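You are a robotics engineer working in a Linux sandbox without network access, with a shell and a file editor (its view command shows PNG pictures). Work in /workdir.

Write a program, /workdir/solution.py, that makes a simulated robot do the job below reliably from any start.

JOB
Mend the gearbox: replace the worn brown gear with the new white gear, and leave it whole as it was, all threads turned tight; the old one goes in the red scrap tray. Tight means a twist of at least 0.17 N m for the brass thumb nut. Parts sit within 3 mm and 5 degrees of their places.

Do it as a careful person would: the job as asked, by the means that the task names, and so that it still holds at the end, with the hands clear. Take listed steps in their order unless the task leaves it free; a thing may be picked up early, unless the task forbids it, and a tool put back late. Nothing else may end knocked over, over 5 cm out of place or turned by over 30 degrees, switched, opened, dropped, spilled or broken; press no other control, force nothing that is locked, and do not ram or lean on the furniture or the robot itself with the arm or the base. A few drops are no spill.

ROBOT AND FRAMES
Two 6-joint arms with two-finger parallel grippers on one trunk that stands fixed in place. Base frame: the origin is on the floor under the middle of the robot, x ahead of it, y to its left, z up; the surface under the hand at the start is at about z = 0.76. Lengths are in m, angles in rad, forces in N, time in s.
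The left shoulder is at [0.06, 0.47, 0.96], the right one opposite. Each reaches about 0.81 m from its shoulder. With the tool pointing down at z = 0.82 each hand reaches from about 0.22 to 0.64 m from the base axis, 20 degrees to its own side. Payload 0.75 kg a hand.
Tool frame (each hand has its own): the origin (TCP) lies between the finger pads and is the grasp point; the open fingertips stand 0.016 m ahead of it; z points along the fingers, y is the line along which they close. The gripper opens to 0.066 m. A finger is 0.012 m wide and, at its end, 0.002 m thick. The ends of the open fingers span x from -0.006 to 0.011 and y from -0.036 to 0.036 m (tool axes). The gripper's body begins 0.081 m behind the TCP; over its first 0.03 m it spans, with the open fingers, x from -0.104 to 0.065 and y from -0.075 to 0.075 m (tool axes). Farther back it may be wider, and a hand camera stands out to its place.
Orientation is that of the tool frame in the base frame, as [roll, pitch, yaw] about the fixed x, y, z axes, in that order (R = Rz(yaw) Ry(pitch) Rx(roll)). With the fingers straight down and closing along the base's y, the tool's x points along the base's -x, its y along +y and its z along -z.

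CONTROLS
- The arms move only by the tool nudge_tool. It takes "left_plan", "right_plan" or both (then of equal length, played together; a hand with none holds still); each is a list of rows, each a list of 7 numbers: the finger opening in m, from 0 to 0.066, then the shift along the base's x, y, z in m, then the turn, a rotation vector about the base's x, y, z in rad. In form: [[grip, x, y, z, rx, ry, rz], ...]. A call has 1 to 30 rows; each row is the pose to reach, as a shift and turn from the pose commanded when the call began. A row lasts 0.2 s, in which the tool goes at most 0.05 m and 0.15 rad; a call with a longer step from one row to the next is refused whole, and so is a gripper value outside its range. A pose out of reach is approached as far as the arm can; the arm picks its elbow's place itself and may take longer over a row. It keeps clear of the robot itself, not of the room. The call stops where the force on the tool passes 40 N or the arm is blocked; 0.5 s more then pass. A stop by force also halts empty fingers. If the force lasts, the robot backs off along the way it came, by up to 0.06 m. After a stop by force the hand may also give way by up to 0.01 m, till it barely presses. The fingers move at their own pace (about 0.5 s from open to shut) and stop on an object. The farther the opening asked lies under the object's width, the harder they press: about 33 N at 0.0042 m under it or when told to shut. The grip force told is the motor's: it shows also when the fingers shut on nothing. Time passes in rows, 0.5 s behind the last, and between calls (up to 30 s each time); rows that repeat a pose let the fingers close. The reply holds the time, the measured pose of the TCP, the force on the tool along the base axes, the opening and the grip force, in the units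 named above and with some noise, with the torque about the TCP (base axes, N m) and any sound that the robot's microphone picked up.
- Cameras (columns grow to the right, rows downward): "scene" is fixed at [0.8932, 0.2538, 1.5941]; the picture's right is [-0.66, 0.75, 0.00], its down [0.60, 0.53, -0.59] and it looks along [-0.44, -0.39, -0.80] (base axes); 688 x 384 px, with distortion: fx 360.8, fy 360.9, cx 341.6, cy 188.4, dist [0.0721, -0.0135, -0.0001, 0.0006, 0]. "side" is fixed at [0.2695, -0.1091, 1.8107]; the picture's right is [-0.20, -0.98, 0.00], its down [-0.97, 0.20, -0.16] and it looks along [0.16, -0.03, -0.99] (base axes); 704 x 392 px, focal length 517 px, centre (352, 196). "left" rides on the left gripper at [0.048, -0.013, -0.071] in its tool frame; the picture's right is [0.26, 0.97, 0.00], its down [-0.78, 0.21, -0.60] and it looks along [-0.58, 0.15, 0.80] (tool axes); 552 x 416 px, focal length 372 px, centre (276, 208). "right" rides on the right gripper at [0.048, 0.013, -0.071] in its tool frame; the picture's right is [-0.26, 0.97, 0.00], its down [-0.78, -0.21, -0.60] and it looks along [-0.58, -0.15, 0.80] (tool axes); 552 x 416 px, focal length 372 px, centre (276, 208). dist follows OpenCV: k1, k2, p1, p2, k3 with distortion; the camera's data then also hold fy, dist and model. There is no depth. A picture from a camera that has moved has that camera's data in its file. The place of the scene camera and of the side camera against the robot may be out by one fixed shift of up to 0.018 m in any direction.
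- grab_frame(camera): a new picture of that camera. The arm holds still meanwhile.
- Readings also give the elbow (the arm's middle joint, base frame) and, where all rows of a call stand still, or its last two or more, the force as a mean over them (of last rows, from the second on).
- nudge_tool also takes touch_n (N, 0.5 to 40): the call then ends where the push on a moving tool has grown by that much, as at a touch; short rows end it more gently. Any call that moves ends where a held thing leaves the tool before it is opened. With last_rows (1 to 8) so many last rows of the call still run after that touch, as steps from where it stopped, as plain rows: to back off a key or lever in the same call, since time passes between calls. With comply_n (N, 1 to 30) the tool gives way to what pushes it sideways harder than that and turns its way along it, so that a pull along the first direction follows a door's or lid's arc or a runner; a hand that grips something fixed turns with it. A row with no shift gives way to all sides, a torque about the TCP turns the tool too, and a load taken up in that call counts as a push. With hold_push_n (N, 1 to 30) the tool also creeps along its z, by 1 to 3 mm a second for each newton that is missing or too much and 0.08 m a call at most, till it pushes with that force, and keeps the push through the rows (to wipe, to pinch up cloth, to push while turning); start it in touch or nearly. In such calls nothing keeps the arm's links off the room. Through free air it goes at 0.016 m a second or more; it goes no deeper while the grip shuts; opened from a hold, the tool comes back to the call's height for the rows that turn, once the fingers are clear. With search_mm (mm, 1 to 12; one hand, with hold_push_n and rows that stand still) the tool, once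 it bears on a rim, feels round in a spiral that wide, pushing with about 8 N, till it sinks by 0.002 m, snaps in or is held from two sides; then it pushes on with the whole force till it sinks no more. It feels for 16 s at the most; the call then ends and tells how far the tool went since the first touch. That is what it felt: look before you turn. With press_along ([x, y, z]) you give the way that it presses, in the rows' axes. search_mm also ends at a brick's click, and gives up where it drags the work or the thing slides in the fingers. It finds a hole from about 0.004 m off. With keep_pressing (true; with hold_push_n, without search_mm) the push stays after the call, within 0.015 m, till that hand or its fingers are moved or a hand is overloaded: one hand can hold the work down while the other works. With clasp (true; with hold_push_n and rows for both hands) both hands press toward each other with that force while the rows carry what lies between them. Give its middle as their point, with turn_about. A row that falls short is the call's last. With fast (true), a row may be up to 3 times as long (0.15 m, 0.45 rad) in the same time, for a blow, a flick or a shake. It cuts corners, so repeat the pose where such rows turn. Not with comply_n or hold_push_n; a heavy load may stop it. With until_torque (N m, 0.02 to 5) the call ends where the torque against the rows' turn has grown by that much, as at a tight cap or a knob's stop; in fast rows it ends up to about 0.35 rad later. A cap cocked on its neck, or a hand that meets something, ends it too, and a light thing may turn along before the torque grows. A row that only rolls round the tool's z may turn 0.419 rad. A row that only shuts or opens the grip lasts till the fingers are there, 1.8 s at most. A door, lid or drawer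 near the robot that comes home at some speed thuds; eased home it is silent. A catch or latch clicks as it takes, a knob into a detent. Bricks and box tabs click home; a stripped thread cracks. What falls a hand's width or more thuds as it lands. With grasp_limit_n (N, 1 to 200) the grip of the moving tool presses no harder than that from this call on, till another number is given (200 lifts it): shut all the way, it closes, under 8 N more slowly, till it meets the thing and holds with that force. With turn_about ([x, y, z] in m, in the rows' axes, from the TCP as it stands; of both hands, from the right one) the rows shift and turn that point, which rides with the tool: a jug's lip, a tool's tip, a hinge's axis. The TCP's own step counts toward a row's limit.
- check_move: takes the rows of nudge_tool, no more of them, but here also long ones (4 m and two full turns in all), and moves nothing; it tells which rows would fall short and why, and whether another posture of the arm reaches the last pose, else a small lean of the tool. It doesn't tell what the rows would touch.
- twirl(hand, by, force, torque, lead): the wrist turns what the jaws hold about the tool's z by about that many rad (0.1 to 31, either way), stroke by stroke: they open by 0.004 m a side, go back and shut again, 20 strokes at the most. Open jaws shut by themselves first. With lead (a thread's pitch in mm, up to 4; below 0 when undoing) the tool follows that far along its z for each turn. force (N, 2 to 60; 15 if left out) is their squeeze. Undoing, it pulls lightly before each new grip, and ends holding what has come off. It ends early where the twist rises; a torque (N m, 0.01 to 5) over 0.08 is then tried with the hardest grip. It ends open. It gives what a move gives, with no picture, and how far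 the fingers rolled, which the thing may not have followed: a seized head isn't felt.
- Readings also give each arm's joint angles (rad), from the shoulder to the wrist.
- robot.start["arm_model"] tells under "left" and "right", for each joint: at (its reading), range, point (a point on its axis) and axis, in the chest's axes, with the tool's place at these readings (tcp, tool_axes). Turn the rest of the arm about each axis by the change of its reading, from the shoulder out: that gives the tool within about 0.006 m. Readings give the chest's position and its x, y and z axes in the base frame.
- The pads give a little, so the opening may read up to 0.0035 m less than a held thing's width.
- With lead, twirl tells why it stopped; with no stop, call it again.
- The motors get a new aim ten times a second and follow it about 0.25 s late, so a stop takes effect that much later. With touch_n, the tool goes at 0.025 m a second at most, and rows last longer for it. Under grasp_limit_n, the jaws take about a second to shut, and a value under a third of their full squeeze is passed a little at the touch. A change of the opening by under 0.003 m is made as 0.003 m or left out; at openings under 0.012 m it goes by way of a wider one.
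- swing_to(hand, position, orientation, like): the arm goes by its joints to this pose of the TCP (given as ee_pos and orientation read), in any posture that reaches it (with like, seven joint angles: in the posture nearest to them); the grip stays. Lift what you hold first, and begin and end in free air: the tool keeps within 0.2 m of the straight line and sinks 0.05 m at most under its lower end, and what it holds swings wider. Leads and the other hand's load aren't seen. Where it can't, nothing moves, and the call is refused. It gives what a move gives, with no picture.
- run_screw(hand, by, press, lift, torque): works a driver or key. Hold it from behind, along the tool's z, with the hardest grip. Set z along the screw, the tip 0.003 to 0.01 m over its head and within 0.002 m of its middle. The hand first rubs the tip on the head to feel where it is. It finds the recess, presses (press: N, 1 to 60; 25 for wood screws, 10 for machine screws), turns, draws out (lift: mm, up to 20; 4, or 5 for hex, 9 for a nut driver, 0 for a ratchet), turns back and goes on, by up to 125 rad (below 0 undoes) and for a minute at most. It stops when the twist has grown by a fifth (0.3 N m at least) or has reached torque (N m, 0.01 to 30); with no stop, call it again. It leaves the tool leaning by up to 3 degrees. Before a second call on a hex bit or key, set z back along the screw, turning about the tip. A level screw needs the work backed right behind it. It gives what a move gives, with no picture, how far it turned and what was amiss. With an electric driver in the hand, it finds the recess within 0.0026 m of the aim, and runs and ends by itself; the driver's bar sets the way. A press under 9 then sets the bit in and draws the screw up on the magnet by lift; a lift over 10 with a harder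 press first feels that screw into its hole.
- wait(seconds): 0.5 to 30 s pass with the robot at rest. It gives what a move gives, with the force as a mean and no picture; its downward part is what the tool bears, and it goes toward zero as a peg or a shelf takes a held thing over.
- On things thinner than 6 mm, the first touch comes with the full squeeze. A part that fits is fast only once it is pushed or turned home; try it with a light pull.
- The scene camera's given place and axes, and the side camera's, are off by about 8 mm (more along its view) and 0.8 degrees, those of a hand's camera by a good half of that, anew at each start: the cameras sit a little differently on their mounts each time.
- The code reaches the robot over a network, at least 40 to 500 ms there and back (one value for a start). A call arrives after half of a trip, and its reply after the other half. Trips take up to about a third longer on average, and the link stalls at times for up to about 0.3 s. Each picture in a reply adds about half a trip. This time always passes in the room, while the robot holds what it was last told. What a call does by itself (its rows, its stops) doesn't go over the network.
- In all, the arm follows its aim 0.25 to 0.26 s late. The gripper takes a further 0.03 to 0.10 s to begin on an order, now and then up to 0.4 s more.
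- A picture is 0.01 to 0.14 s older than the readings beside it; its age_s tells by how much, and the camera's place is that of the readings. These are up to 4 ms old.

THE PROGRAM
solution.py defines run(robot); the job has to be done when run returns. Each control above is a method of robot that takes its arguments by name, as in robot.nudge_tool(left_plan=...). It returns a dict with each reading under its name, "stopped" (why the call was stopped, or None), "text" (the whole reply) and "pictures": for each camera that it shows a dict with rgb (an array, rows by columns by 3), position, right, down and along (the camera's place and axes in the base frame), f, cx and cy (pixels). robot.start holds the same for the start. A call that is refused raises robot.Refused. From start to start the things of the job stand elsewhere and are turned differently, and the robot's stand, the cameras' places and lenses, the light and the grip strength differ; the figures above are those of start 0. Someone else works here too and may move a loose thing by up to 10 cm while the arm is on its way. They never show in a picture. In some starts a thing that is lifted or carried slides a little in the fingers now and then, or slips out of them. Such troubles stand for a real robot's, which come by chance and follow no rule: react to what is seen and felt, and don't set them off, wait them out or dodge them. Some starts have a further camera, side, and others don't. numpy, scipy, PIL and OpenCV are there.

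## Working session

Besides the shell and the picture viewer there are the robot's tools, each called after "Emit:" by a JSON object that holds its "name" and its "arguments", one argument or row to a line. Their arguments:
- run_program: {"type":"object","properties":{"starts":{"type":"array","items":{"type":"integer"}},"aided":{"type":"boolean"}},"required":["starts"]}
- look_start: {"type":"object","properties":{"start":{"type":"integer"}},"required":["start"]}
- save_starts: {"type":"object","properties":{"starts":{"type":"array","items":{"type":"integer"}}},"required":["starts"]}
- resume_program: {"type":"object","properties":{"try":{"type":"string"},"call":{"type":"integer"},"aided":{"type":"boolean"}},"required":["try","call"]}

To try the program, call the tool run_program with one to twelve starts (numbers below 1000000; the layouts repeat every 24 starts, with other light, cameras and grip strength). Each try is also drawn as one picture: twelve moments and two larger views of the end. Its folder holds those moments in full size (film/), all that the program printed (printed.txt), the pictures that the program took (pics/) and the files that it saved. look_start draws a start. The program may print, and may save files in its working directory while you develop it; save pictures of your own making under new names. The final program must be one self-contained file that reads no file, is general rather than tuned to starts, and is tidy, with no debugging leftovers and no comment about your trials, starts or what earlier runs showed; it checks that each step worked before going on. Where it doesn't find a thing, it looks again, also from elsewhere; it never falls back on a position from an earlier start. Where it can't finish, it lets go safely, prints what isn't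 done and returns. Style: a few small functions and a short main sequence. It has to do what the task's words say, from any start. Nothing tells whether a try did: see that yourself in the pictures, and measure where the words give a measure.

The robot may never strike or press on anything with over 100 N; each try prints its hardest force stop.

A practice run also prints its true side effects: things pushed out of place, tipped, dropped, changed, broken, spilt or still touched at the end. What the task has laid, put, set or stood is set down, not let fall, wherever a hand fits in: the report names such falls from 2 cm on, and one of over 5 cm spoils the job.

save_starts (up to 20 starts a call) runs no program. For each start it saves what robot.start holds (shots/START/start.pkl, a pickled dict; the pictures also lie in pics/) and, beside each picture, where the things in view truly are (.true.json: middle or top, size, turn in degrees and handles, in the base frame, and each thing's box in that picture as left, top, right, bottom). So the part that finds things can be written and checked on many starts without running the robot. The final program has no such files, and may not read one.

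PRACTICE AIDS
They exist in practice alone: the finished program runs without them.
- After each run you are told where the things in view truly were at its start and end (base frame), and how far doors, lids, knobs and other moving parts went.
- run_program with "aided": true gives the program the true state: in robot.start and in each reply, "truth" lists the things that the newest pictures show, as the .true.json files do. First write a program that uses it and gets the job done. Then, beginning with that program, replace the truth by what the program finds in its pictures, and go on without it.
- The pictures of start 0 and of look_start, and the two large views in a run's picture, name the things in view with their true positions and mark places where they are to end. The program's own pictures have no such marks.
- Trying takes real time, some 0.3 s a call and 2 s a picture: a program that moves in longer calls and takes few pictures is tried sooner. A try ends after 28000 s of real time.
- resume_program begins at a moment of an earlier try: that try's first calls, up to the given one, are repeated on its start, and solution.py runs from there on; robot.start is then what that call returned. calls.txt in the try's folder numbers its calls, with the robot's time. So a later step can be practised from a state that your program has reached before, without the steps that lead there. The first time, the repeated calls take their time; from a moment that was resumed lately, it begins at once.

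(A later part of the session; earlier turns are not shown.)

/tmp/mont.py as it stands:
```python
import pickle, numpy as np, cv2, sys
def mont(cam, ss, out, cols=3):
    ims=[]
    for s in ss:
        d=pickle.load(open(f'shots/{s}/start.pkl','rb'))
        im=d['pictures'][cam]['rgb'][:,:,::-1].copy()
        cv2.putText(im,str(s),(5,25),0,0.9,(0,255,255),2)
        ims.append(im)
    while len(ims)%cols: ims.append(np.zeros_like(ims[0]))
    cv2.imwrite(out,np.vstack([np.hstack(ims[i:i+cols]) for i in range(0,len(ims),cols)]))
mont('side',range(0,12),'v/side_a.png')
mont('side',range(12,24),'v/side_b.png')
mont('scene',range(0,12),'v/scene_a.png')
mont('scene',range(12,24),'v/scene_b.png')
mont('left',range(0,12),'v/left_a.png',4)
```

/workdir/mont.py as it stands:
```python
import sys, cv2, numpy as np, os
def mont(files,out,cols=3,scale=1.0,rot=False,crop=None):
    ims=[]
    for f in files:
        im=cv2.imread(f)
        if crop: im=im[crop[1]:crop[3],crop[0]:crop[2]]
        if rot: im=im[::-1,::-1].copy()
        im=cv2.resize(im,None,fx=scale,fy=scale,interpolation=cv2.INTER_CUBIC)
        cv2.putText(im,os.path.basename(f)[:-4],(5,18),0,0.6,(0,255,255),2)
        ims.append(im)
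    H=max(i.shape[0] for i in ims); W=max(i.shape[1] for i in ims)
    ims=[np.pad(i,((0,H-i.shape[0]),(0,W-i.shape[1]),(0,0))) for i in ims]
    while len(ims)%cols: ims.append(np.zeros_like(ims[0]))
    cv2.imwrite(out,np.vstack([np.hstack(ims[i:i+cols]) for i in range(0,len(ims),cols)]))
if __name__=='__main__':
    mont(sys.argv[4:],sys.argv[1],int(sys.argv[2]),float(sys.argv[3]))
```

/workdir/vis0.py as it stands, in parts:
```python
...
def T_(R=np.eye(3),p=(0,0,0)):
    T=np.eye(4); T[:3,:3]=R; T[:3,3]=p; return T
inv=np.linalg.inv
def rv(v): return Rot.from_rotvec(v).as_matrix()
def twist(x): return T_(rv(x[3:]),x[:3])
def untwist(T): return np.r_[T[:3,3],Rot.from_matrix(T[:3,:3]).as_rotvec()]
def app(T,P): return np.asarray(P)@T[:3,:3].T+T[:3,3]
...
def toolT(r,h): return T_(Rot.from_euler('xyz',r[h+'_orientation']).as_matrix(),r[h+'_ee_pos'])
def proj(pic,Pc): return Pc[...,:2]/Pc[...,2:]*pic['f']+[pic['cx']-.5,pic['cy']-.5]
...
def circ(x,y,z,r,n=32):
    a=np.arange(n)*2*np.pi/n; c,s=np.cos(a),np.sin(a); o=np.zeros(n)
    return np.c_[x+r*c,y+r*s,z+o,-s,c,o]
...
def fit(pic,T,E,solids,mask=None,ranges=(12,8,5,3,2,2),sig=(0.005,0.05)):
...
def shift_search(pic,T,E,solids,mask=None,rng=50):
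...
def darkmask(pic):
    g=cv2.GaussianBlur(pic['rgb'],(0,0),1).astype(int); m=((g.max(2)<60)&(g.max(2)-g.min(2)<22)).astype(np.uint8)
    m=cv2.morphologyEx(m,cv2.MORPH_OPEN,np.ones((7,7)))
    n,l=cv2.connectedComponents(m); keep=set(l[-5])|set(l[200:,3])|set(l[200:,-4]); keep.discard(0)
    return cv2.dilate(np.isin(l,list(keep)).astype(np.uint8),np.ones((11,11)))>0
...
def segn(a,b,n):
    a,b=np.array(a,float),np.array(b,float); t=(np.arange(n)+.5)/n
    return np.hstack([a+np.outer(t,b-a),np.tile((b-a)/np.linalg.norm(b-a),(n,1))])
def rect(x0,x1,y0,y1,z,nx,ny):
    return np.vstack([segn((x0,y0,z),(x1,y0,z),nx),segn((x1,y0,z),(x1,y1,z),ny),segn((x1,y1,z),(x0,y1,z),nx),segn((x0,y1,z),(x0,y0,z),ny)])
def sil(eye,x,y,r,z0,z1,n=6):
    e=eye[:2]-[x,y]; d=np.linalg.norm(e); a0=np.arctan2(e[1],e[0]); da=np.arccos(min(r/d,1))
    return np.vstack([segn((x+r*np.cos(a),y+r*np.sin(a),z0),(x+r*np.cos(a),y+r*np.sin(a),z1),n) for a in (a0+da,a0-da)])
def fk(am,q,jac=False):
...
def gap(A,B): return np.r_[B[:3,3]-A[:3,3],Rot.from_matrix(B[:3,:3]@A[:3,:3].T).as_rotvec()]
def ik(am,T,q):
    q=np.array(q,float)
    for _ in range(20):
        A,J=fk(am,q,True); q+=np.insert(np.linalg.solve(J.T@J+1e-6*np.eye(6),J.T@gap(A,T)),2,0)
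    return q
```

View /workdir/start0/pics/000_scene.png

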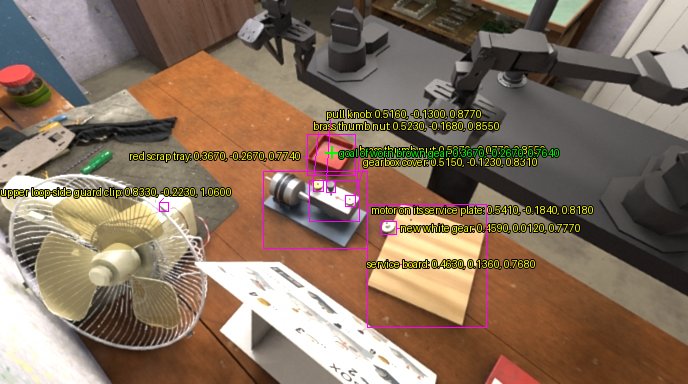

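```bash
cd /workdir; cat solution.py | tail -60; cat /tmp/k3.py; ls v | head -50; python -c "
import json
for t in json.load(open('shots/2/pics/000_scene.true.json')): print(t)
"
```

```text
    def q(s): return np.array(s.r[s.h+'_joint angles'])
    @property
    def w(s): return s.r[s.h+'_gripper_width']
    @property
    def F(s): return np.array(s.r[s.h+'_force'])
    def send(s,rows,**kw):
        s.r=s.robot.nudge_tool(**{s.h+'_plan':[[float(s.g)]+[float(x) for x in r] for r in rows]},**kw)
        if s.r['stopped']: print('   stopped:',s.r['stopped'])
        return s.r
    def ramp(s,a,b,step=0.03,turn=0.13):
        a,b=np.array(a,float),np.array(b,float)
        n=int(max(1,np.ceil(np.linalg.norm((b-a)[:3])/step),np.ceil(np.linalg.norm((b-a)[3:])/turn)))
        return [a+(b-a)*k/n for k in range(1,n+1)]
    def by(s,d,step=0.03,hold=1,**kw):
        d=np.r_[d,np.zeros(6-len(d))]
        return s.send(s.ramp(np.zeros(6),d,step)+[d]*hold,**kw)
    def go(s,T,**kw): return s.by(gap(s.T,T),**kw)
    def grip(s,g,**kw):
        s.g=g; return s.send([np.zeros(6)]*2,**kw)
    def fine(s,T,play=1.0):
        d=gap(s.T,T); J=fk(s.am,ik(s.am,T,s.q),True)[1]; b=d-J@PLAY*play
        return s.send(s.ramp(np.zeros(6),b)+[b]+s.ramp(b,d,0.008)+[d]*2)
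    def place(s,T,tol=0.0004,n=5,verbose=False):
        for k in range(n):
            s.fine(T); e=gap(s.T,T)
            if verbose: print('   place',k,e[:3]*1000,np.degrees(e[3:]),s.F)
            if np.linalg.norm(e[:2])<tol and abs(e[2])<3*tol: break
        return k
    def snap(s,tag=''):
        r=s.robot.grab_frame(camera=s.h); pic=r['pictures'][s.h]
        LOG.append(dict(tag=tag,h=s.h,pic=dict(pic),r={k:v for k,v in s.r.items() if k!='pictures'},truth=r.get('truth')))
        pickle.dump(LOG[-1],open(f'log_{len(LOG)-1:03d}.pkl','wb'))
        s.truth=r.get('truth')
        return pic
def run(robot):
    cov=thing(robot.start,'gearbox cover')[0]
    c=np.array(cov['centre']); 
    h='left' if c[1]>0.03 else 'right'; sg=1 if h=='left' else -1
    O=Hand(robot,'right' if h=='left' else 'left')
    O.go(T_(DOWN,[0.3,-sg*0.42,1.1]))
    A=Hand(robot,h)
    rng=np.random.default_rng(0)
    u=c-A.shoulder; u[2]=0; u/=np.linalg.norm(u)
    for rad in (0.5,0.55,0.575):
        p0=A.shoulder+u*rad; p0[2]=0.94
        A.go(T_(DOWN,p0+[0,0,0.01]))
        for k in range(3):
            T=T_(DOWN,p0+rng.uniform(-1,1,3)*0.003)
            print('rad',rad); A.place(T,0.0001,4,True)
        r=A.robot.wait(seconds=2); A.r=r; print(' wait',gap(A.T,T)*1000)
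        for k in range(4):
            A.by([0,0,-0.005],step=0.0025,touch_n=8); print(' down',gap(T,A.T)*1000,A.F)
        A.place(T,0.0001,2)
        A.by([0,0,-0.02],step=0.003); print(' down20',gap(T,A.T)*1000,A.F)
        A.by([0,0,0.02],step=0.003); print(' up20',gap(T,A.T)*1000,A.F)
    print(A.r['text'])
    A.go(T_(DOWN,[*p0[:2],0.95]))
    for rad in (0.58,0.59,0.6,0.61,0.62):
        p=A.shoulder+u*rad; p[2]=0.87
        r=robot.check_move(**{h+'_plan':[[0.066,*map(float,gap(A.T,T_(DOWN,p)))]]}); print(rad,r['text'])
import sys; sys.path.insert(0,'/workdir')
from vis0 import *
import pickle
from scipy.optimize import least_squares
np.set_printoptions(precision=2,suppress=True,linewidth=160)
LL=pickle.load(open('/tmp/LL.pkl','rb')); XX=pickle.load(open('/tmp/X.pkl','rb'))
par=dict(t0y=.0005,t0z=.014,t1y=.0005,t1z=.014,i0x=-.0015,i0y=.0005,i1x=-.0075,i1y=.0005,o0x=.0098,o0y=.0025,o1x=.024,o1y=.013,n0x=.0098,n0y=.0005,n1x=.019,n1y=.0005)
def model(p,w,cy):
    g=type('g',(),p); E=[]
    for s in(1,-1):
        P=lambda x,y,z:(x,s*(w/2+y),z)
        E+=[segn(P(.0005,g.t0y,g.t0z),P(.008,g.t1y,g.t1z),8),segn(P(g.o0x,g.o0y,.012),P(g.o1x,g.o1y,-.035),30)]
        if s*cy<w/2-0.002: E+=[segn(P(g.i0x,g.i0y,.012),P(g.i1x,g.i1y,-.035),30)]
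        else: E+=[segn(P(g.n0x,g.n0y,.012),P(g.n1x,g.n1y,-.035),30)]
    return np.vstack(E)
groups=[]
for run in XX:
    L=[e for e in LL if e['run']==run]; h=L[0]['h']
    groups.append(dict(X0=XX[run],X=XX[run].copy(),sig=(.0003,.002),obs=[(e['pic'],e['r'][h+'_gripper_width']) for e in L[1:6]+L[8:11]]))
if __name__=='__main__':
    ims=[]
    for g in groups:
        for pic,w in (g['obs'][0],g['obs'][3]):
            im=draw(pic,inv(g['X']),model(par,w,g['X'][1,3]),[],sc=2,col=(0,0,255)); ims.append(im)
    free=list(par)
    for rng in (20,14,10,6,4,3,2,2):
        data=[]
        for gi,g in enumerate(groups):
            for pic,w in g['obs']:
                E=model(par,w,g['X0'][1,3]); T=inv(g['X']); ok=visible(pic,T,E,[]); uv,n=uvn(pic,T,E[ok]); off,gr=search(pic,uv,n,rng)
                data.append((gi,pic,w,ok,uv+off[:,None]*n,n,np.clip((gr-.2)/.8,0,1)))
        p0=np.array([par[k] for k in free])
        def res(x):
            p=dict(zip(free,x[:len(free)])); o=[]; D=x[len(free):].reshape(-1,6)
            for k,pic,w,ok,tgt,n,wt in data:
                g=groups[k]; E=model(p,w,g['X0'][1,3])[ok]
                o.append(((proj(pic,app(inv(twist(D[k])@g['X0']),E[:,:3]))-tgt)*n).sum(1)*wt)
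            return np.concatenate(o+[(D[k]/np.array([.0001,.0001,.0005,.001,.001,.03])) for k,g in enumerate(groups)]+[(x[:len(free)]-p0)/.003])
        r=least_squares(res,np.r_[p0,np.concatenate([untwist(g['X']@inv(g['X0'])) for g in groups])],loss='cauchy',f_scale=max(.5,rng/4),x_scale=1e-3)
        par=dict(zip(free,r.x))
        for k,g in enumerate(groups): g['X']=twist(r.x[len(free):].reshape(-1,6)[k])@g['X0']
        print(rng,np.median(abs(r.fun)),{k:round(float(v)*1000,2) for k,v in par.items()},r.x[len(free):]*1000)
    i=0
    for g in groups:
        for pic,w in (g['obs'][0],g['obs'][3]):
            draw(pic,inv(g['X']),model(par,w,g['X'][1,3]),[],sc=2,im=ims[i]); i+=1
    cv2.imwrite('v/a.png',np.vstack([np.hstack(ims[:2]),np.hstack(ims[2:])]))
    pickle.dump((par,[g['X'] for g in groups]),open('/tmp/fing.pkl','wb'))
004_start1.png
004_start2.png
a.png
b.png
left_a.png
scene_a.png
scene_b.png
side_a.png
side_b.png
time_s
things
```

```bash
cd /workdir; ls runs/004_start2/pics | head -20; python -c "
import json
for t in json.load(open('shots/2/pics/000_scene.true.json'))['things']: print(t)
"; python mont.py v/a.png 3 1.0 $(ls runs/004_start2/pics/*right.png | sed -n '2p;3p;6p;12p;20p;30p')
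```

```text
000_left.json
000_left.png
000_right.json
000_right.png
000_scene.json
000_scene.png
000_side.json
000_side.png
004_right.json
004_right.png
007_right.json
007_right.png
010_right.json
010_right.png
012_right.json
012_right.png
014_right.json
014_right.png
017_right.json
017_right.png
{'name': 'motor on its service plate', 'centre': [0.488, -0.214, 0.818], 'size': [0.28, 0.12, 0.116], 'yaw': -102.0, 'tilt': 0, 'foot_top_z': [0.76, 0.876], 'box': [323, 196, 408, 249]}
{'name': 'new white gear', 'centre': [0.37, 0.162, 0.779], 'size': [0.035, 0.035, 0.021], 'yaw': 35.0, 'tilt': 0, 'foot_top_z': [0.769, 0.79], 'box': [234, 187, 247, 198]}
{'name': 'gearbox cover', 'centre': [0.487, -0.147, 0.831], 'size': [0.115, 0.056, 0.03], 'yaw': -102.0, 'tilt': 0, 'foot_top_z': [0.816, 0.846], 'box': [330, 180, 376, 222]}
{'name': 'brass thumb nut', 'centre': [0.496, -0.102, 0.855], 'size': [0.025, 0.025, 0.019], 'yaw': -102.0, 'tilt': 0, 'foot_top_z': [0.846, 0.865], 'box': [336, 179, 346, 189]}
{'name': 'brass thumb nut', 'centre': [0.477, -0.192, 0.855], 'size': [0.025, 0.025, 0.019], 'yaw': -102.0, 'tilt': 0, 'foot_top_z': [0.846, 0.865], 'box': [360, 198, 370, 209]}
{'name': 'pull knob', 'centre': [0.485, -0.155, 0.877], 'size': [0.022, 0.022, 0.026], 'yaw': -102.0, 'tilt': 0, 'foot_top_z': [0.864, 0.89], 'box': [351, 185, 360, 197]}
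{'name': 'red scrap tray', 'top': [0.323, -0.223, 0.764], 'size': [0.1, 0.1], 'yaw': -98.0}
{'name': 'red scrap tray', 'centre': [0.323, -0.223, 0.774], 'size': [0.11, 0.11, 0.028], 'yaw': -98.0, 'tilt': 0, 'foot_top_z': [0.76, 0.788], 'box': [313, 242, 364, 296]}
{'name': 'service board', 'centre': [0.408, 0.227, 0.768], 'size': [0.22, 0.25, 0.017], 'yaw': -84.0, 'tilt': 0, 'foot_top_z': [0.76, 0.777], 'box': [176, 146, 287, 221]}
```

View /workdir/v/a.png

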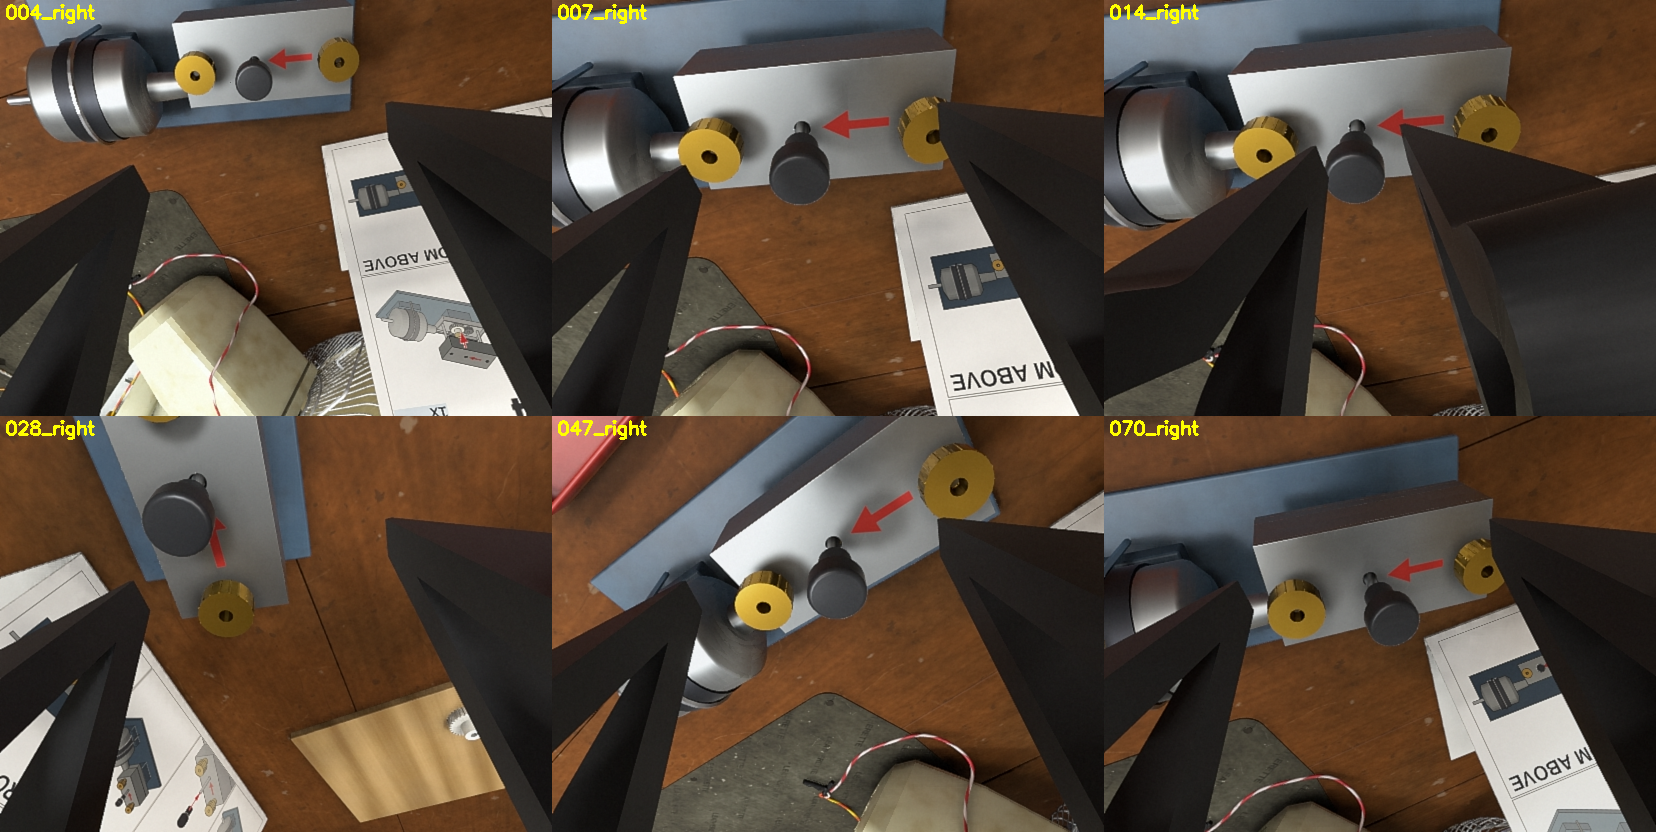

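```bash
cd /workdir; cat /tmp/k1.py; python /tmp/k1.py 2>&1 | tail -30; python -c "
import pickle
s=pickle.load(open('shots/2/start.pkl','rb')); print(s['arm_model']['right']); print(s.keys()); print({k:v for k,v in s['pictures']['right'].items() if k!='rgb'});print({k:v for k,v in s['pictures']['scene'].items() if k!='rgb'})"
```

```text
import sys; sys.path.insert(0,'/workdir')
from vis0 import *
import pickle
from scipy.optimize import least_squares
np.set_printoptions(precision=2,suppress=True,linewidth=160)
LL=pickle.load(open('/tmp/LL.pkl','rb'))
def fk(am,q):
    T=np.eye(4)
    for j in range(7):
        if j==2: continue
        a=np.array(am['axis'][j]); a/=np.linalg.norm(a); p=np.array(am['point'][j]); R=rv(a*(q[j]-am['at'][j]))
        T=T@T_(R,p-R@p)
    return T_(p=[0,0,0.96])@T@T_(Rot.from_matrix(np.array(am['tool_axes']).T).as_matrix(),am['tcp'])
out={}
for run,s in (('004_start1',1),('004_start2',2)):
    L=[e for e in LL if e['run']==run]; h=L[0]['h']
    am=pickle.load(open(f'shots/{s}/start.pkl','rb'))['arm_model'][h]
    d=[untwist(inv(fk(am,e['r'][h+'_joint angles']))@toolT(e['r'],h))*1000 for e in L]
    print('fk vs read',np.mean(d,0),np.std(d,0))
    Xn=np.mean([inv(toolT(e['r'],h))@camT(e['pic']) for e in L],0); Xn[:3,:3]=Rot.from_matrix(Xn[:3,:3]).as_matrix()
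    print(np.round(Xn,4).tolist())
    def res(x):
        o=[]
        for e in L:
            q=np.array(e['r'][h+'_joint angles']); dq=np.insert(x[:6],2,0)
            a=q[6]
            dq[5]+=x[15]*np.cos(a)+x[16]*np.sin(a); dq[4]+=x[17]*np.cos(a)+x[18]*np.sin(a)
            C=fk(am,q+dq)@inv(fk(am,q))@camT(e['pic'])@twist(x[6:12])
            G=e['G']@twist([x[12],x[13],0,0,0,x[14]])
            o.append(untwist(inv(G)@C@e['T'])/[.0002,.0002,.0002,.001,.001,.001])
        return np.r_[np.ravel(o),x[:6]/.05,x[6:9]/.005,x[9:12]/.02,x[12:14]/.0004,x[14]/.005,x[15:]/.003]
    r=least_squares(res,np.zeros(19),loss='soft_l1'); x=r.x; sd=np.sqrt(np.diag(inv(r.jac.T@r.jac)))
    print('dq deg',np.degrees(x[:6]),np.degrees(sd[:6])); print('mount mm',x[6:9]*1000,sd[6:9]*1000,'deg',np.degrees(x[9:12]),np.degrees(sd[9:12]));print(x[12:]*1000, 'rms',np.sqrt((r.fun[:len(L)*6].reshape(-1,6)**2).mean(0)))
    X=Xn@twist(x[6:12]); print('X',X[:3,3]*1000); out[run]=X
pickle.dump(out,open('/tmp/X.pkl','wb'))
fk vs read [ 0.01 -0.08  0.01  0.02 -0.07  0.16] [0.27 0.26 0.33 0.91 1.01 1.14]
[[0.2563, -0.7759, -0.5765, 0.049], [0.9666, 0.205, 0.1538, -0.0124], [-0.0012, -0.5966, 0.8025, -0.0711], [0.0, 0.0, 0.0, 1.0]]
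dq deg [ 0.46  0.18  0.2  -1.91 -0.32 -0.8 ] [0.12 0.11 0.13 0.04 0.07 1.09]
mount mm [ 2.22 -2.51 -0.77] [1.03 0.36 0.47] deg [-0.25  0.07  0.46] [0.09 0.65 0.87]
[-2.73 -0.61  4.51  0.65 -0.8   1.3   0.49] rms [0.7  0.73 1.17 1.71 1.02 0.76]
X [ 51.96 -10.93 -70.19]
fk vs read [ 0.01 -0.05 -0.05 -0.   -0.16 -0.19] [0.25 0.29 0.38 1.12 1.11 0.89]
[[-0.2559, -0.7762, -0.5761, 0.0479], [0.9667, -0.2044, -0.154, 0.0126], [0.0017, -0.5964, 0.8027, -0.0706], [0.0, 0.0, 0.0, 1.0]]
dq deg [-0.04 -0.47  0.35  0.81 -2.38  1.45] [0.38 0.13 0.18 0.03 0.08 1.1 ]
mount mm [3.72 0.17 1.75] [0.97 0.32 0.41] deg [ 0.48 -0.02  0.47] [0.09 0.66 0.89]
[-1.64  4.77  5.64 -0.43  0.55 -1.01 -0.61] rms [1.26 0.72 0.93 1.2  1.56 0.52]
X [ 45.76  15.88 -69.26]
{'at': [0.05236, -0.06405, 0.0, 1.38841, -0.00122, 1.83748, 0.05009], 'range': [[-3.05433, 3.05433], [-1.81514, 1.22173], [0.0, 0.0], [0.03491, 3.10669], [-3.05433, 3.05433], [-1.8326, 2.19911], [-3.05433, 3.05433]], 'point': [[0.06, -0.47, -0.048], [0.06, -0.47, 0.0], [0.06, -0.47, 0.0], [0.1002, -0.4679, 0.3032], [0.2939, -0.4578, 0.352], [0.3907, -0.4527, 0.3764], [0.3886, -0.4529, 0.2716]], 'axis': [[0.0, 0.0, 1.0], [-0.0523, 0.9986, 0.0], [0.0, 0.0, 0.0], [-0.0523, 0.9986, 0.0], [0.9685, 0.0507, 0.2439], [-0.052, 0.9986, -0.0012], [-0.0202, -0.0023, -0.9998]], 'slides': [False, False, False, False, False, False, False], 'tcp': [0.3868, -0.4531, 0.1767], 'tool_axes': [[-0.9998, -0.0011, 0.0194], [-0.0011, 1.0, -0.0022], [-0.0194, -0.0023, -0.9998]]}
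dict_keys(['stopped', 'text', 'time', 'left_ee_pos', 'left_orientation', 'left_force', 'left_torque', 'left_gripper_width', 'left_finger_force', 'left_joint angles', 'left_elbow', 'right_ee_pos', 'right_orientation', 'right_force', 'right_torque', 'right_gripper_width', 'right_finger_force', 'right_joint angles', 'right_elbow', 'chest position', 'chest axes', 'pictures', 'arm_model'])
{'position': array([ 0.3402, -0.4405,  1.2081]), 'right': array([ 0.2547,  0.967 , -0.0089]), 'down': array([ 0.7879, -0.2022,  0.5815]), 'along': array([ 0.5605, -0.1552, -0.8134]), 'f': 371.5, 'cx': 276.0, 'cy': 208.0, 'age_s': 0.036}
{'position': array([-0.2652, -0.6242,  1.9275]), 'right': array([ 0.5624, -0.8268,  0.    ]), 'down': array([-0.6242, -0.4246, -0.6559]), 'along': array([ 0.5423,  0.3689, -0.7549]), 'f': 515.8, 'cx': 341.6, 'cy': 188.4, 'fy': 516.0, 'dist': array([ 0.0721, -0.0135, -0.0001,  0.0006,  0.    ]), 'model': 'radial', 'age_s': 0.05}
```

```bash
cd /workdir; cat > lib2.py <<'EOF'
import pickle
from scipy.optimize import least_squares
np.set_printoptions(precision=2,suppress=True,linewidth=170)
DOWN=np.diag([-1.,1,-1])
LOG=[]
def Rz(a): return rv([0,0,a])
def thing(r,name): return [t for t in r['truth'] if t['name']==name and 'centre' in t]
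PLAY=np.array([0.011,0.034,0.03,0.006,-0.009,0.012])
def up(T,dz): return T_(p=[0,0,dz])@T
def fingers(w):
    E=[]
    for s in(1,-1):
        P=lambda x,y,z:(x,s*(w/2+y),z)
        E+=[segn(P(.0005,-.00007,.0172),P(.008,.00008,.0175),8),segn(P(.010,.00413,.012),P(.0191,.0249,-.035),30),segn(P(-.00278,.00046,.012),P(-.020,.0052,-.035),30)]
    return np.vstack(E)
def box_model(T,parts):
    eye=inv(T)[:3,3]; a,b=0.0576,0.02805
    E=[rect(-.0754,.186,-.0443,.0758,-.079,60,30)]; S=[('box',(0.09,-0.03,-0.08),(0.2,0.06,0.03))]
    if 'cover' in parts:
        E+=[rect(-a,a,-b,b,0,50,25),rect(-a,a,-b,b,-.042,30,15),circ(.008,0,0,.00355,12),segn((-.0308,-.00194,.0005),(-.0308,.00194,.0005),2)]
        for s in(1,-1): E+=[segn((-.0308,s*.00194,.0005),(-.0128,s*.00194,.0005),8),segn((-.0128,s*.00194,.0005),(-.0128,s*.0067,.0005),2),segn((-.0128,s*.0067,.0005),(-.0012,0,.0005),6)]
        S+=[('box',(-a,-b,-.042),(a,b,0))]
    for s in(1,-1):
        if ('nut',s) in parts: E+=[circ(s*.046,0,.0192,.01245,40),circ(s*.046,0,.0192,.00307,12)]; S+=[('cyl',s*.046,0,.0128,0,.018)]
    if 'knob' in parts:
        E+=[sil(eye,.008,0,.01075,.033,.041,4),sil(eye,.008,0,.003,.004,.016,4),sil(eye,.008,0,.007,.02,.028,4)]
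        S+=[('cyl',0.008,0,0.011,0.03,0.045),('cyl',0.008,0,0.007,0.018,0.03)]
    return np.vstack(E),S
class Hand:
    def __init__(s,robot,h,am=None):
        s.robot=robot; s.h=h; s.r=robot.start; s.am=am or robot.start['arm_model'][h]; s.g=s.r[h+'_gripper_width']
        s.shoulder=np.array(s.am['point'][1])+[0,0,0.96]; s.dq=np.zeros(7); k=1 if h=='left' else -1
        s.Xn=s.X=T_(Rot.from_matrix([[.2561*k,-.776,-.5763],[.9666,.2047*k,.1539*k],[-.0014*k,-.5965,.8026]]).as_matrix(),[.0485,-.0125*k,-.0709])
    @property
    def T(s): return fk(s.am,s.q+s.dq)@inv(fk(s.am,s.q))@toolT(s.r,s.h)
    @property
    def q(s): return np.array(s.r[s.h+'_joint angles'])
    @property
    def w(s): return s.r[s.h+'_gripper_width']
    @property
    def F(s): return np.array(s.r[s.h+'_force'])
    def send(s,rows,**kw):
        s.r=s.robot.nudge_tool(**{s.h+'_plan':[[float(s.g)]+[float(x) for x in r] for r in rows]},**kw)
        if s.r['stopped']: print('   stopped:',s.r['stopped'])
        return s.r
    def ramp(s,a,b,step=0.03,turn=0.13):
        a,b=np.array(a,float),np.array(b,float)
        n=int(max(1,np.ceil(np.linalg.norm((b-a)[:3])/step),np.ceil(np.linalg.norm((b-a)[3:])/turn)))
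        return [a+(b-a)*k/n for k in range(1,n+1)]
    def delta(s,T): return gap(toolT(s.r,s.h),fk(s.am,ik(s.am,T,s.q)-s.dq))
    def go(s,T,step=0.03,hold=1,**kw):
        d=s.delta(T); rows=s.ramp(np.zeros(6),d,step)+[d]*hold
        if len(rows)>30: s.send(rows[:26]); return s.go(T,step,hold,**kw)
        return s.send(rows,**kw)
    def by(s,d,**kw): return s.go(T_(p=d)@s.T,**kw)
    def grip(s,g,**kw):
        s.g=g; return s.send([np.zeros(6)]*2,**kw)
    def fine(s,T,play=1.0):
        d=s.delta(T); J=fk(s.am,ik(s.am,T,s.q),True)[1]; b=d-J@PLAY*play
        return s.send(s.ramp(np.zeros(6),b)+[b]+s.ramp(b,d,0.008)+[d]*2)
    def snap(s,tag=''):
        r=s.robot.grab_frame(camera=s.h); pic=r['pictures'][s.h]
        LOG.append(dict(tag=tag,h=s.h,pic=dict(pic),r={k:v for k,v in s.r.items() if k!='pictures'},truth=r.get('truth'),T=s.T,X=s.X,am=s.am))
        pickle.dump(LOG[-1],open(f'log_{len(LOG)-1:03d}.pkl','wb'))
        s.truth=r.get('truth')
        return pic
    def aim(s,p,dist,yaw=0,lean=0,side=0):
        u=np.array(p)-s.shoulder; a=np.arctan2(u[1],u[0])
        R=Rz(a)@rv([side,-lean,0])@Rz(yaw)@DOWN
        return T_(R,p-R@app(s.X,np.array([0,-.25,1])*dist))
    def see(s,G,parts,tag='',coarse=0):
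        pic=s.snap(tag); C=s.T@s.X; T=inv(C)@G; m=darkmask(pic)
        if coarse: T=shift_search(pic,T,*box_model(T,parts),m,coarse)
        T,i=fit(pic,T,*box_model(T,parts),m,*([(12,8,5,3,2,2)] if coarse else [(6,4,3,2,2)]))
        s.pic,s.TG,s.inl=pic,T,i['inl']
        return C@T
    def fit_fingers(s,pic,X,coarse=False):
        E=fingers(s.w); T=inv(X)
        if coarse: T=shift_search(pic,T,E,[],None,30)
        T,i=fit(pic,T,E,[],None,(8,5,3,2,2),sig=(.004,.01)); i['E']=E[i['ok']]; i['pic']=pic
        return inv(T),i
    def calibrate(s,G,parts):
        views=[]; fing=[]; X=s.X; c=G[:3,3]
        for k,(dist,yaw,lean,side,w) in enumerate([(.24,0,0.1,0,.066),(.18,0,0,0,.066),(.18,.9,.1,0.1,.05),(.2,1.5,.3,-.15,.066),(.22,0,.4,0.2,.04),(.2,-1.5,.3,.15,.066),(.18,-.9,.1,-.2,.05),(.17,0,0,0,.066)]):
            s.g=w; s.go(s.aim(c,dist,yaw,lean,side),hold=2)
            G=s.see(G,parts,'cal',70 if k<2 else 30)
            X,i=s.fit_fingers(s.pic,X,k==0); fing.append(i)
            views.append((s.q,toolT(s.r,s.h),s.TG)); print('cal',k,round(s.inl,2),round(i['inl'],2),G[:3,3]*1000,X[:3,3]*1000)
            G=s.solve(views,fing,G)
        return G
    def solve(s,views,fing,G):
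        yaw=np.arctan2(G[1,0],G[0,0])
        un=lambda x:(np.insert(x[:6],2,0),s.Xn@twist(x[6:12]),T_(Rz(yaw+x[15]),G[:3,3]+x[12:15]))
        def res(x):
            dq,X,Gn=un(x); o=[x[:6]/.03,x[6:9]/.004,x[9:12]/.012,[(Gn[2,3]-.846)/.003]]
            for q,Tr,T in views: o.append(untwist(inv(Gn)@fk(s.am,q+dq)@inv(fk(s.am,q))@Tr@X@T)/[.0004,.0004,.0004,.002,.002,.002])
            for i in fing: o.append(((proj(i['pic'],app(inv(X),i['E'][:,:3]))-i['tgt'])*i['n']).sum(1)*i['w']*(abs(i['r'])<1)/3)
            return np.concatenate(o)
        r=least_squares(res,np.zeros(16),loss='soft_l1',x_scale=.01); s.dq,s.X,G=un(r.x)
        print('  dq',np.degrees(s.dq),'X',s.X[:3,3]*1000,'G',G[:3,3]*1000,'rms',np.sqrt((r.fun[13:13+6*len(views)]**2).mean()).round(2))
        return G
    def say(s,tag,G=None):
        T=s.T if G is None else inv(G)@s.T
        print(tag,'p',T[:3,3]*1000,'z',np.degrees(T[:2,2]),'F',s.F,'M',np.array(s.r[s.h+'_torque']),'w %.1f'%(s.w*1000),s.r[s.h+'_finger_force'],'t %.0f'%s.r['time'])
def save(A,G,**kw): pickle.dump(dict(dq=A.dq,X=A.X,G=G,am=A.am,h=A.h,**kw),open('state.pkl','wb')); print('STATE=',dict(dq=A.dq.tolist(),X=A.X.tolist(),G=G.tolist()))
EOF
cat > exp.py <<'EOF'
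def run(robot):
    cov=thing(robot.start,'gearbox cover')[0]
    c=np.array(cov['centre']); G=T_(Rz(np.radians(cov['yaw'])),[c[0],c[1],.846]); print(G[:3,3])
    h='left' if c[1]>0.03 else 'right'; sg=1 if h=='left' else -1
    O=Hand(robot,'right' if h=='left' else 'left'); O.go(T_(DOWN,[0.3,-sg*0.42,1.1]))
    A=Hand(robot,h); parts={'cover','knob',('nut',1),('nut',-1)}
    G=A.calibrate(G,parts); save(A,G)
    u=G[:3,3]-A.shoulder; R=Rz(np.arctan2(u[1],u[0]))@DOWN
    A.g=.045
    K=lambda z:T_(R,app(G,[.008,0,z]))
    A.go(K(.08))
    for k in range(2):
        A.fine(K(.07)); G=A.see(G,parts,'hover'); A.say('hover',G)
    A.go(K(.045),step=.005); A.say('down',G); G2=A.see(G,parts,'down'); A.say('down',G2)
    A.grip(0); A.say('grip',G); A.snap('grip')
    for k in range(8):
        A.by([0,0,.006],step=.003); A.say('pull',G)
        if k%2: A.snap('pull')
    A.by([0,0,.02]); A.snap('up')
EOF
cat vis0.py lib2.py exp.py > solution.py
```

```text
(no output)
```

Emit:
{"name": "run_program", "arguments": {
  "starts": [2],
  "aided": true
}}

```text
start 2: the program crashed; ended at 0 s after 1 calls; force stops 0; side effects: none; picture: runs/006_start2/film.png
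truly, at the start (base frame, m): motor on its service plate middle [0.488, -0.214, 0.818], turned -102.0 degrees; new white gear middle [0.37, 0.162, 0.779], turned 35.0 degrees; gearbox cover middle [0.487, -0.147, 0.831], turned -102.0 degrees; brass thumb nut middle [0.496, -0.102, 0.855], turned -102.0 degrees; brass thumb nut middle [0.477, -0.192, 0.855], turned -102.0 degrees; pull knob middle [0.485, -0.155, 0.877], turned -102.0 degrees; red scrap tray top [0.323, -0.223, 0.764], turned -98.0 degrees; red scrap tray middle [0.323, -0.223, 0.774], turned -98.0 degrees; service board middle [0.408, 0.227, 0.768], turned -84.0 degrees
truly, at the end (base frame, m): motor on its service plate middle [0.488, -0.214, 0.818], turned -102.0 degrees; new white gear middle [0.37, 0.162, 0.779], turned 35.0 degrees; gearbox cover middle [0.487, -0.147, 0.831], turned -102.0 degrees; brass thumb nut middle [0.496, -0.102, 0.855], turned -102.0 degrees; brass thumb nut middle [0.477, -0.192, 0.855], turned -102.0 degrees; pull knob middle [0.485, -0.155, 0.877], turned -102.0 degrees; red scrap tray top [0.323, -0.223, 0.764], turned -98.0 degrees; red scrap tray middle [0.323, -0.223, 0.774], turned -98.0 degrees; service board middle [0.408, 0.227, 0.768], turned -84.0 degrees
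[ 0.49 -0.15  0.85]
Traceback (most recent call last):
  File "solution.py", line 254, in run
    O=Hand(robot,'right' if h=='left' else 'left'); O.go(T_(DOWN,[0.3,-sg*0.42,1.1]))
                                                    ~~~~^^^^^^^^^^^^^^^^^^^^^^^^^^^^^
  File "solution.py", line 198, in go
    return s.send(rows,**kw)
           ~~~~~~^^^^^^^^^^^
  File "solution.py", line 187, in send
    s.r=s.robot.nudge_tool(**{s.h+'_plan':[[float(s.g)]+[float(x) for x in r] for r in rows]},**kw)
        ~~~~~~~~~~~~~~~~~~^^^^^^^^^^^^^^^^^^^^^^^^^^^^^^^^^^^^^^^^^^^^^^^^^^^^^^^^^^^^^^^^^^^^^^^^^
Refused: 0.0661 is not a number from 0 to 0.066
```

```bash
cd /workdir; sed -i "s/s.g=s.r\[h+'_gripper_width'\]/s.g=min(.066,s.r[h+'_gripper_width'])/" lib2.py; cat vis0.py lib2.py exp.py > solution.py
```

```text
(no output)
```

Emit:
{"name": "run_program", "arguments": {
  "starts": [2],
  "aided": true
}}

```text
start 2: the program ran to its end; ended at 58 s after 40 calls; force stops 0; side effects: pull knob is still touched; picture: runs/007_start2/film.png
truly, at the start (base frame, m): motor on its service plate middle [0.488, -0.214, 0.818], turned -102.0 degrees; new white gear middle [0.37, 0.162, 0.779], turned 35.0 degrees; gearbox cover middle [0.487, -0.147, 0.831], turned -102.0 degrees; brass thumb nut middle [0.496, -0.102, 0.855], turned -102.0 degrees; brass thumb nut middle [0.477, -0.192, 0.855], turned -102.0 degrees; pull knob middle [0.485, -0.155, 0.877], turned -102.0 degrees; red scrap tray top [0.323, -0.223, 0.764], turned -98.0 degrees; red scrap tray middle [0.323, -0.223, 0.774], turned -98.0 degrees; service board middle [0.408, 0.227, 0.768], turned -84.0 degrees
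truly, at the end (base frame, m): motor on its service plate middle [0.488, -0.214, 0.818], turned -102.0 degrees; new white gear middle [0.37, 0.162, 0.779], turned 35.0 degrees; gearbox cover middle [0.486, -0.147, 0.831], turned -102.0 degrees; brass thumb nut middle [0.496, -0.102, 0.855], turned -102.0 degrees; brass thumb nut middle [0.477, -0.192, 0.855], turned -102.0 degrees; pull knob middle [0.481, -0.157, 0.927], turned -102.0 degrees; red scrap tray top [0.323, -0.223, 0.764], turned -98.0 degrees; red scrap tray middle [0.323, -0.223, 0.774], turned -98.0 degrees; red motor lead middle [0.755, -0.297, 0.832]; upper loop-side guard clip middle [0.783, -0.174, 1.06], turned to 80.0 degrees (shut 0.0, open 80.0); leaflet middle [0.717, 0.079, 0.893], turned -94.0 degrees; fan head middle [0.819, -0.304, 0.861], turned to 0.1 degrees (shut 0.0, open 35.0); taped splice middle [0.714, -0.407, 0.765], turned -90.0 degrees; service board middle [0.408, 0.227, 0.768], turned -84.0 degrees; test block lid middle [0.573, 0.45, 0.79], turned to -0.0 degrees (shut 0.0, open 100.0); fan rotor middle [0.908, -0.245, 0.925], turned to -0.1 degrees (shut 0.0, open 360.0)
truly, parts that move: test block lid turns from 0 (shut) to 100 (open) degrees: -0 at the start, -0 to -0 on the way, -0 at the end; upper loop-side guard clip turns from 0 (shut) to 80 (open) degrees: 80 at the start, 80 to 80 on the way, 80 at the end; fan head turns from 0 (shut) to 35 (open) degrees: 0.1 at the start, 0.1 to 0.1 on the way, 0.1 at the end; fan rotor turns from 0 (shut) to 360 (open) degrees: -0.1 at the start, -0.1 to -0.1 on the way, -0.1 at the end
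16  842.68] rms 0.81
cal 5 0.97 0.99 [ 492.27 -144.98  843.15] [ 46.95  15.72 -69.28]
  dq [-0.    0.04  0.    0.14  0.67 -2.4   1.97] X [ 47.05  15.67 -69.14] G [ 492.02 -146.04  842.73] rms 0.89
cal 6 0.96 0.99 [ 491.89 -145.94  842.44] [ 46.79  15.57 -68.97]
  dq [-0.   -0.07  0.    0.2   0.71 -2.38  1.87] X [ 47.01  15.67 -69.12] G [ 491.55 -146.02  843.17] rms 0.93
cal 7 0.95 0.99 [ 491.42 -146.06  843.43] [ 46.98  15.79 -69.33]
  dq [-0.   -0.06  0.    0.19  0.72 -2.38  1.85] X [ 47.03  15.68 -69.14] G [ 491.56 -145.93  843.23] rms 0.88
STATE= {'dq': [-1.9963260489559244e-08, -0.0010363962998867309, 0.0, 0.0032874540405449155, 0.012607609339627197, -0.04159478135660068, 0.032340299083545375], 'X': [[-0.25171450510049054, -0.7793389907035713, -0.5738210047490019, 0.04702637504833804], [0.9677954112890456, -0.2048051112387261, -0.14637933016092247, 0.0156769440994042], [-0.003442355281258707, -0.5921871359457515, 0.8057931162590592, -0.06914342789518998], [0.0, 0.0, 0.0, 1.0]], 'G': [[-0.19808047871625628, 0.9801857599208115, 0.0, 0.4915585890025353], [-0.9801857599208115, -0.19808047871625628, -0.0, -0.14592705887484841], [-0.0, 0.0, 1.0, 0.8432345282060195], [0.0, 0.0, 0.0, 1.0]]}
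hover p [ 8.41  4.85 72.62] z [-0.5   0.88] F [4.  2.3 2.8] M [-0.02  0.07  0.12] w 44.9 0.0 t 40
hover p [ 8.72  0.75 71.14] z [0.13 0.  ] F [3.  0.8 3. ] M [0.01 0.   0.08] w 44.9 0.0 t 42
down p [ 7.37  0.02 47.47] z [-0.05  0.15] F [2.2 0.2 3.2] M [-0.06  0.06  0.11] w 44.9 0.0 t 44
down p [ 6.88 -0.71 46.72] z [-0.05 -0.14] F [2.2 0.2 3.2] M [-0.06  0.06  0.11] w 44.9 0.0 t 44
grip p [ 7.51  0.38 45.29] z [-0.15 -0.07] F [-2.8 -3.7  0.9] M [ 0.14 -0.19  0.07] w 20.3 32.9 t 46
pull p [ 7.52  0.25 45.27] z [-0.11 -0.11] F [-8.4 -6.9 -6.3] M [ 0.21 -0.28  0.07] w 20.3 33.2 t 47
pull p [ 7.76  0.1  48.32] z [ 0.11 -0.3 ] F [-4.5 -4.  -5.3] M [ 0.2  -0.28  0.05] w 20.3 33.2 t 48
pull p [ 7.63  0.08 53.88] z [ 0.25 -0.57] F [-2.6 -3.6 -4.6] M [ 0.19 -0.25  0.06] w 20.3 33.0 t 50
pull p [ 9.78 -1.96 57.23] z [ 1.04 -1.24] F [-0.4 -2.2 -3.3] M [ 0.   -0.11  0.08] w 20.3 33.5 t 51
pull p [10.33 -2.65 60.08] z [ 1.35 -1.49] F [-2.7 -2.9 -4.5] M [ 0.03 -0.16  0.07] w 20.3 33.0 t 53
pull p [10.04 -2.79 64.76] z [ 1.56 -1.6 ] F [-0.3 -1.4 -5.6] M [-0.02 -0.1   0.  ] w 20.3 32.4 t 54
pull p [ 9.78 -2.53 69.85] z [ 1.6  -1.64] F [-0.9 -1.6 -5.9] M [-0.01 -0.12  0.04] w 20.3 32.7 t 55
pull p [ 9.88 -2.6  74.33] z [ 1.65 -1.76] F [-0.3 -1.1 -4.9] M [ 0.03 -0.08  0.09] w 20.3 33.1 t 56
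```

```bash
cd /workdir; head -18 runs/007_start2/printed.txt; cat runs/007_start2/calls.txt | tail -24 | cut -c1-150; python mont.py v/a.png 3 1.0 $(ls runs/007_start2/pics/*right.png | tail -9)
```

```text
[ 0.49 -0.15  0.85]
cal 0 0.97 0.98 [ 485.19 -160.81  843.  ] [ 46.92  15.79 -69.29]
  dq [ 0.   -0.04  0.   -0.46  1.06 -1.71  0.1 ] X [ 47.1   15.82 -69.11] G [ 490.01 -143.06  846.46] rms 0.03
cal 1 0.96 0.97 [ 490.49 -143.81  846.62] [ 46.94  15.76 -69.36]
  dq [ 0.    0.04  0.   -0.54  0.93 -1.84  1.39] X [ 47.04  15.92 -69.14] G [ 491.73 -144.25  846.31] rms 0.28
cal 2 0.85 1.0 [ 492.71 -144.21  846.03] [ 46.62  15.95 -68.92]
  dq [ 0.   -0.18  0.   -0.16  0.6  -2.03  1.83] X [ 47.    15.44 -69.28] G [ 492.03 -146.13  846.01] rms 0.68
cal 3 0.95 0.97 [ 493.37 -147.06  846.32] [ 46.96  15.93 -69.22]
  dq [-0.   -0.23  0.    0.27  0.62 -2.36  1.9 ] X [ 47.06  15.53 -69.23] G [ 491.79 -146.63  844.32] rms 0.82
cal 4 0.88 0.99 [ 491.14 -146.28  843.95] [ 46.8   15.76 -69.06]
  dq [-0.    0.03  0.    0.15  0.63 -2.49  2.07] X [ 47.02  15.56 -69.22] G [ 492.36 -146.16  842.68] rms 0.81
cal 5 0.97 0.99 [ 492.27 -144.98  843.15] [ 46.95  15.72 -69.28]
  dq [-0.    0.04  0.    0.14  0.67 -2.4   1.97] X [ 47.05  15.67 -69.14] G [ 492.02 -146.04  842.73] rms 0.89
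cal 6 0.96 0.99 [ 491.89 -145.94  842.44] [ 46.79  15.57 -68.97]
  dq [-0.   -0.07  0.    0.2   0.71 -2.38  1.87] X [ 47.01  15.67 -69.12] G [ 491.55 -146.02  843.17] rms 0.93
cal 7 0.95 0.99 [ 491.42 -146.06  843.43] [ 46.98  15.79 -69.33]
  dq [-0.   -0.06  0.    0.19  0.72 -2.38  1.85] X [ 47.03  15.68 -69.14] G [ 491.56 -145.93  843.23] rms 0.88
STATE= {'dq': [-1.9963260489559244e-08, -0.0010363962998867309, 0.0, 0.0032874540405449155, 0.012607609339627197, -0.04159478135660068, 0.032340299083545375], 'X': [[-0.25171450510049054, -0.7793389907035713, -0.5738210047490019, 0.04702637504833804], [0.9677954112890456, -0.2048051112387261, -0.14637933016092247, 0.0156769440994042], [-0.003442355281258707, -0.5921871359457515, 0.8057931162590592, -0.06914342789518998], [0.0, 0.0, 0.0, 1.0]], 'G': [[-0.19808047871625628, 0.9801857599208115, 0.0, 0.4915585890025353], [-0.9801857599208115, -0.19808047871625628, -0.0, -0.14592705887484841], [-0.0, 0.0, 1.0, 0.8432345282060195], [0.0, 0.0, 0.0, 1.0]]}
17 34.3 s grab_frame
18 37.2 s nudge_tool
19 39.5 s nudge_tool
20 39.6 s grab_frame
21 41.9 s nudge_tool
22 42.1 s grab_frame
23 44.2 s nudge_tool
24 44.3 s grab_frame
25 45.6 s nudge_tool
26 45.8 s grab_frame
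27 47.3 s nudge_tool
28 48.5 s nudge_tool
29 48.6 s grab_frame
30 50.0 s nudge_tool
31 51.2 s nudge_tool
32 51.3 s grab_frame
33 52.6 s nudge_tool
34 53.9 s nudge_tool
35 54.0 s grab_frame
36 55.3 s nudge_tool
37 56.5 s nudge_tool
38 56.7 s grab_frame
39 57.8 s nudge_tool
40 57.9 s grab_frame
```

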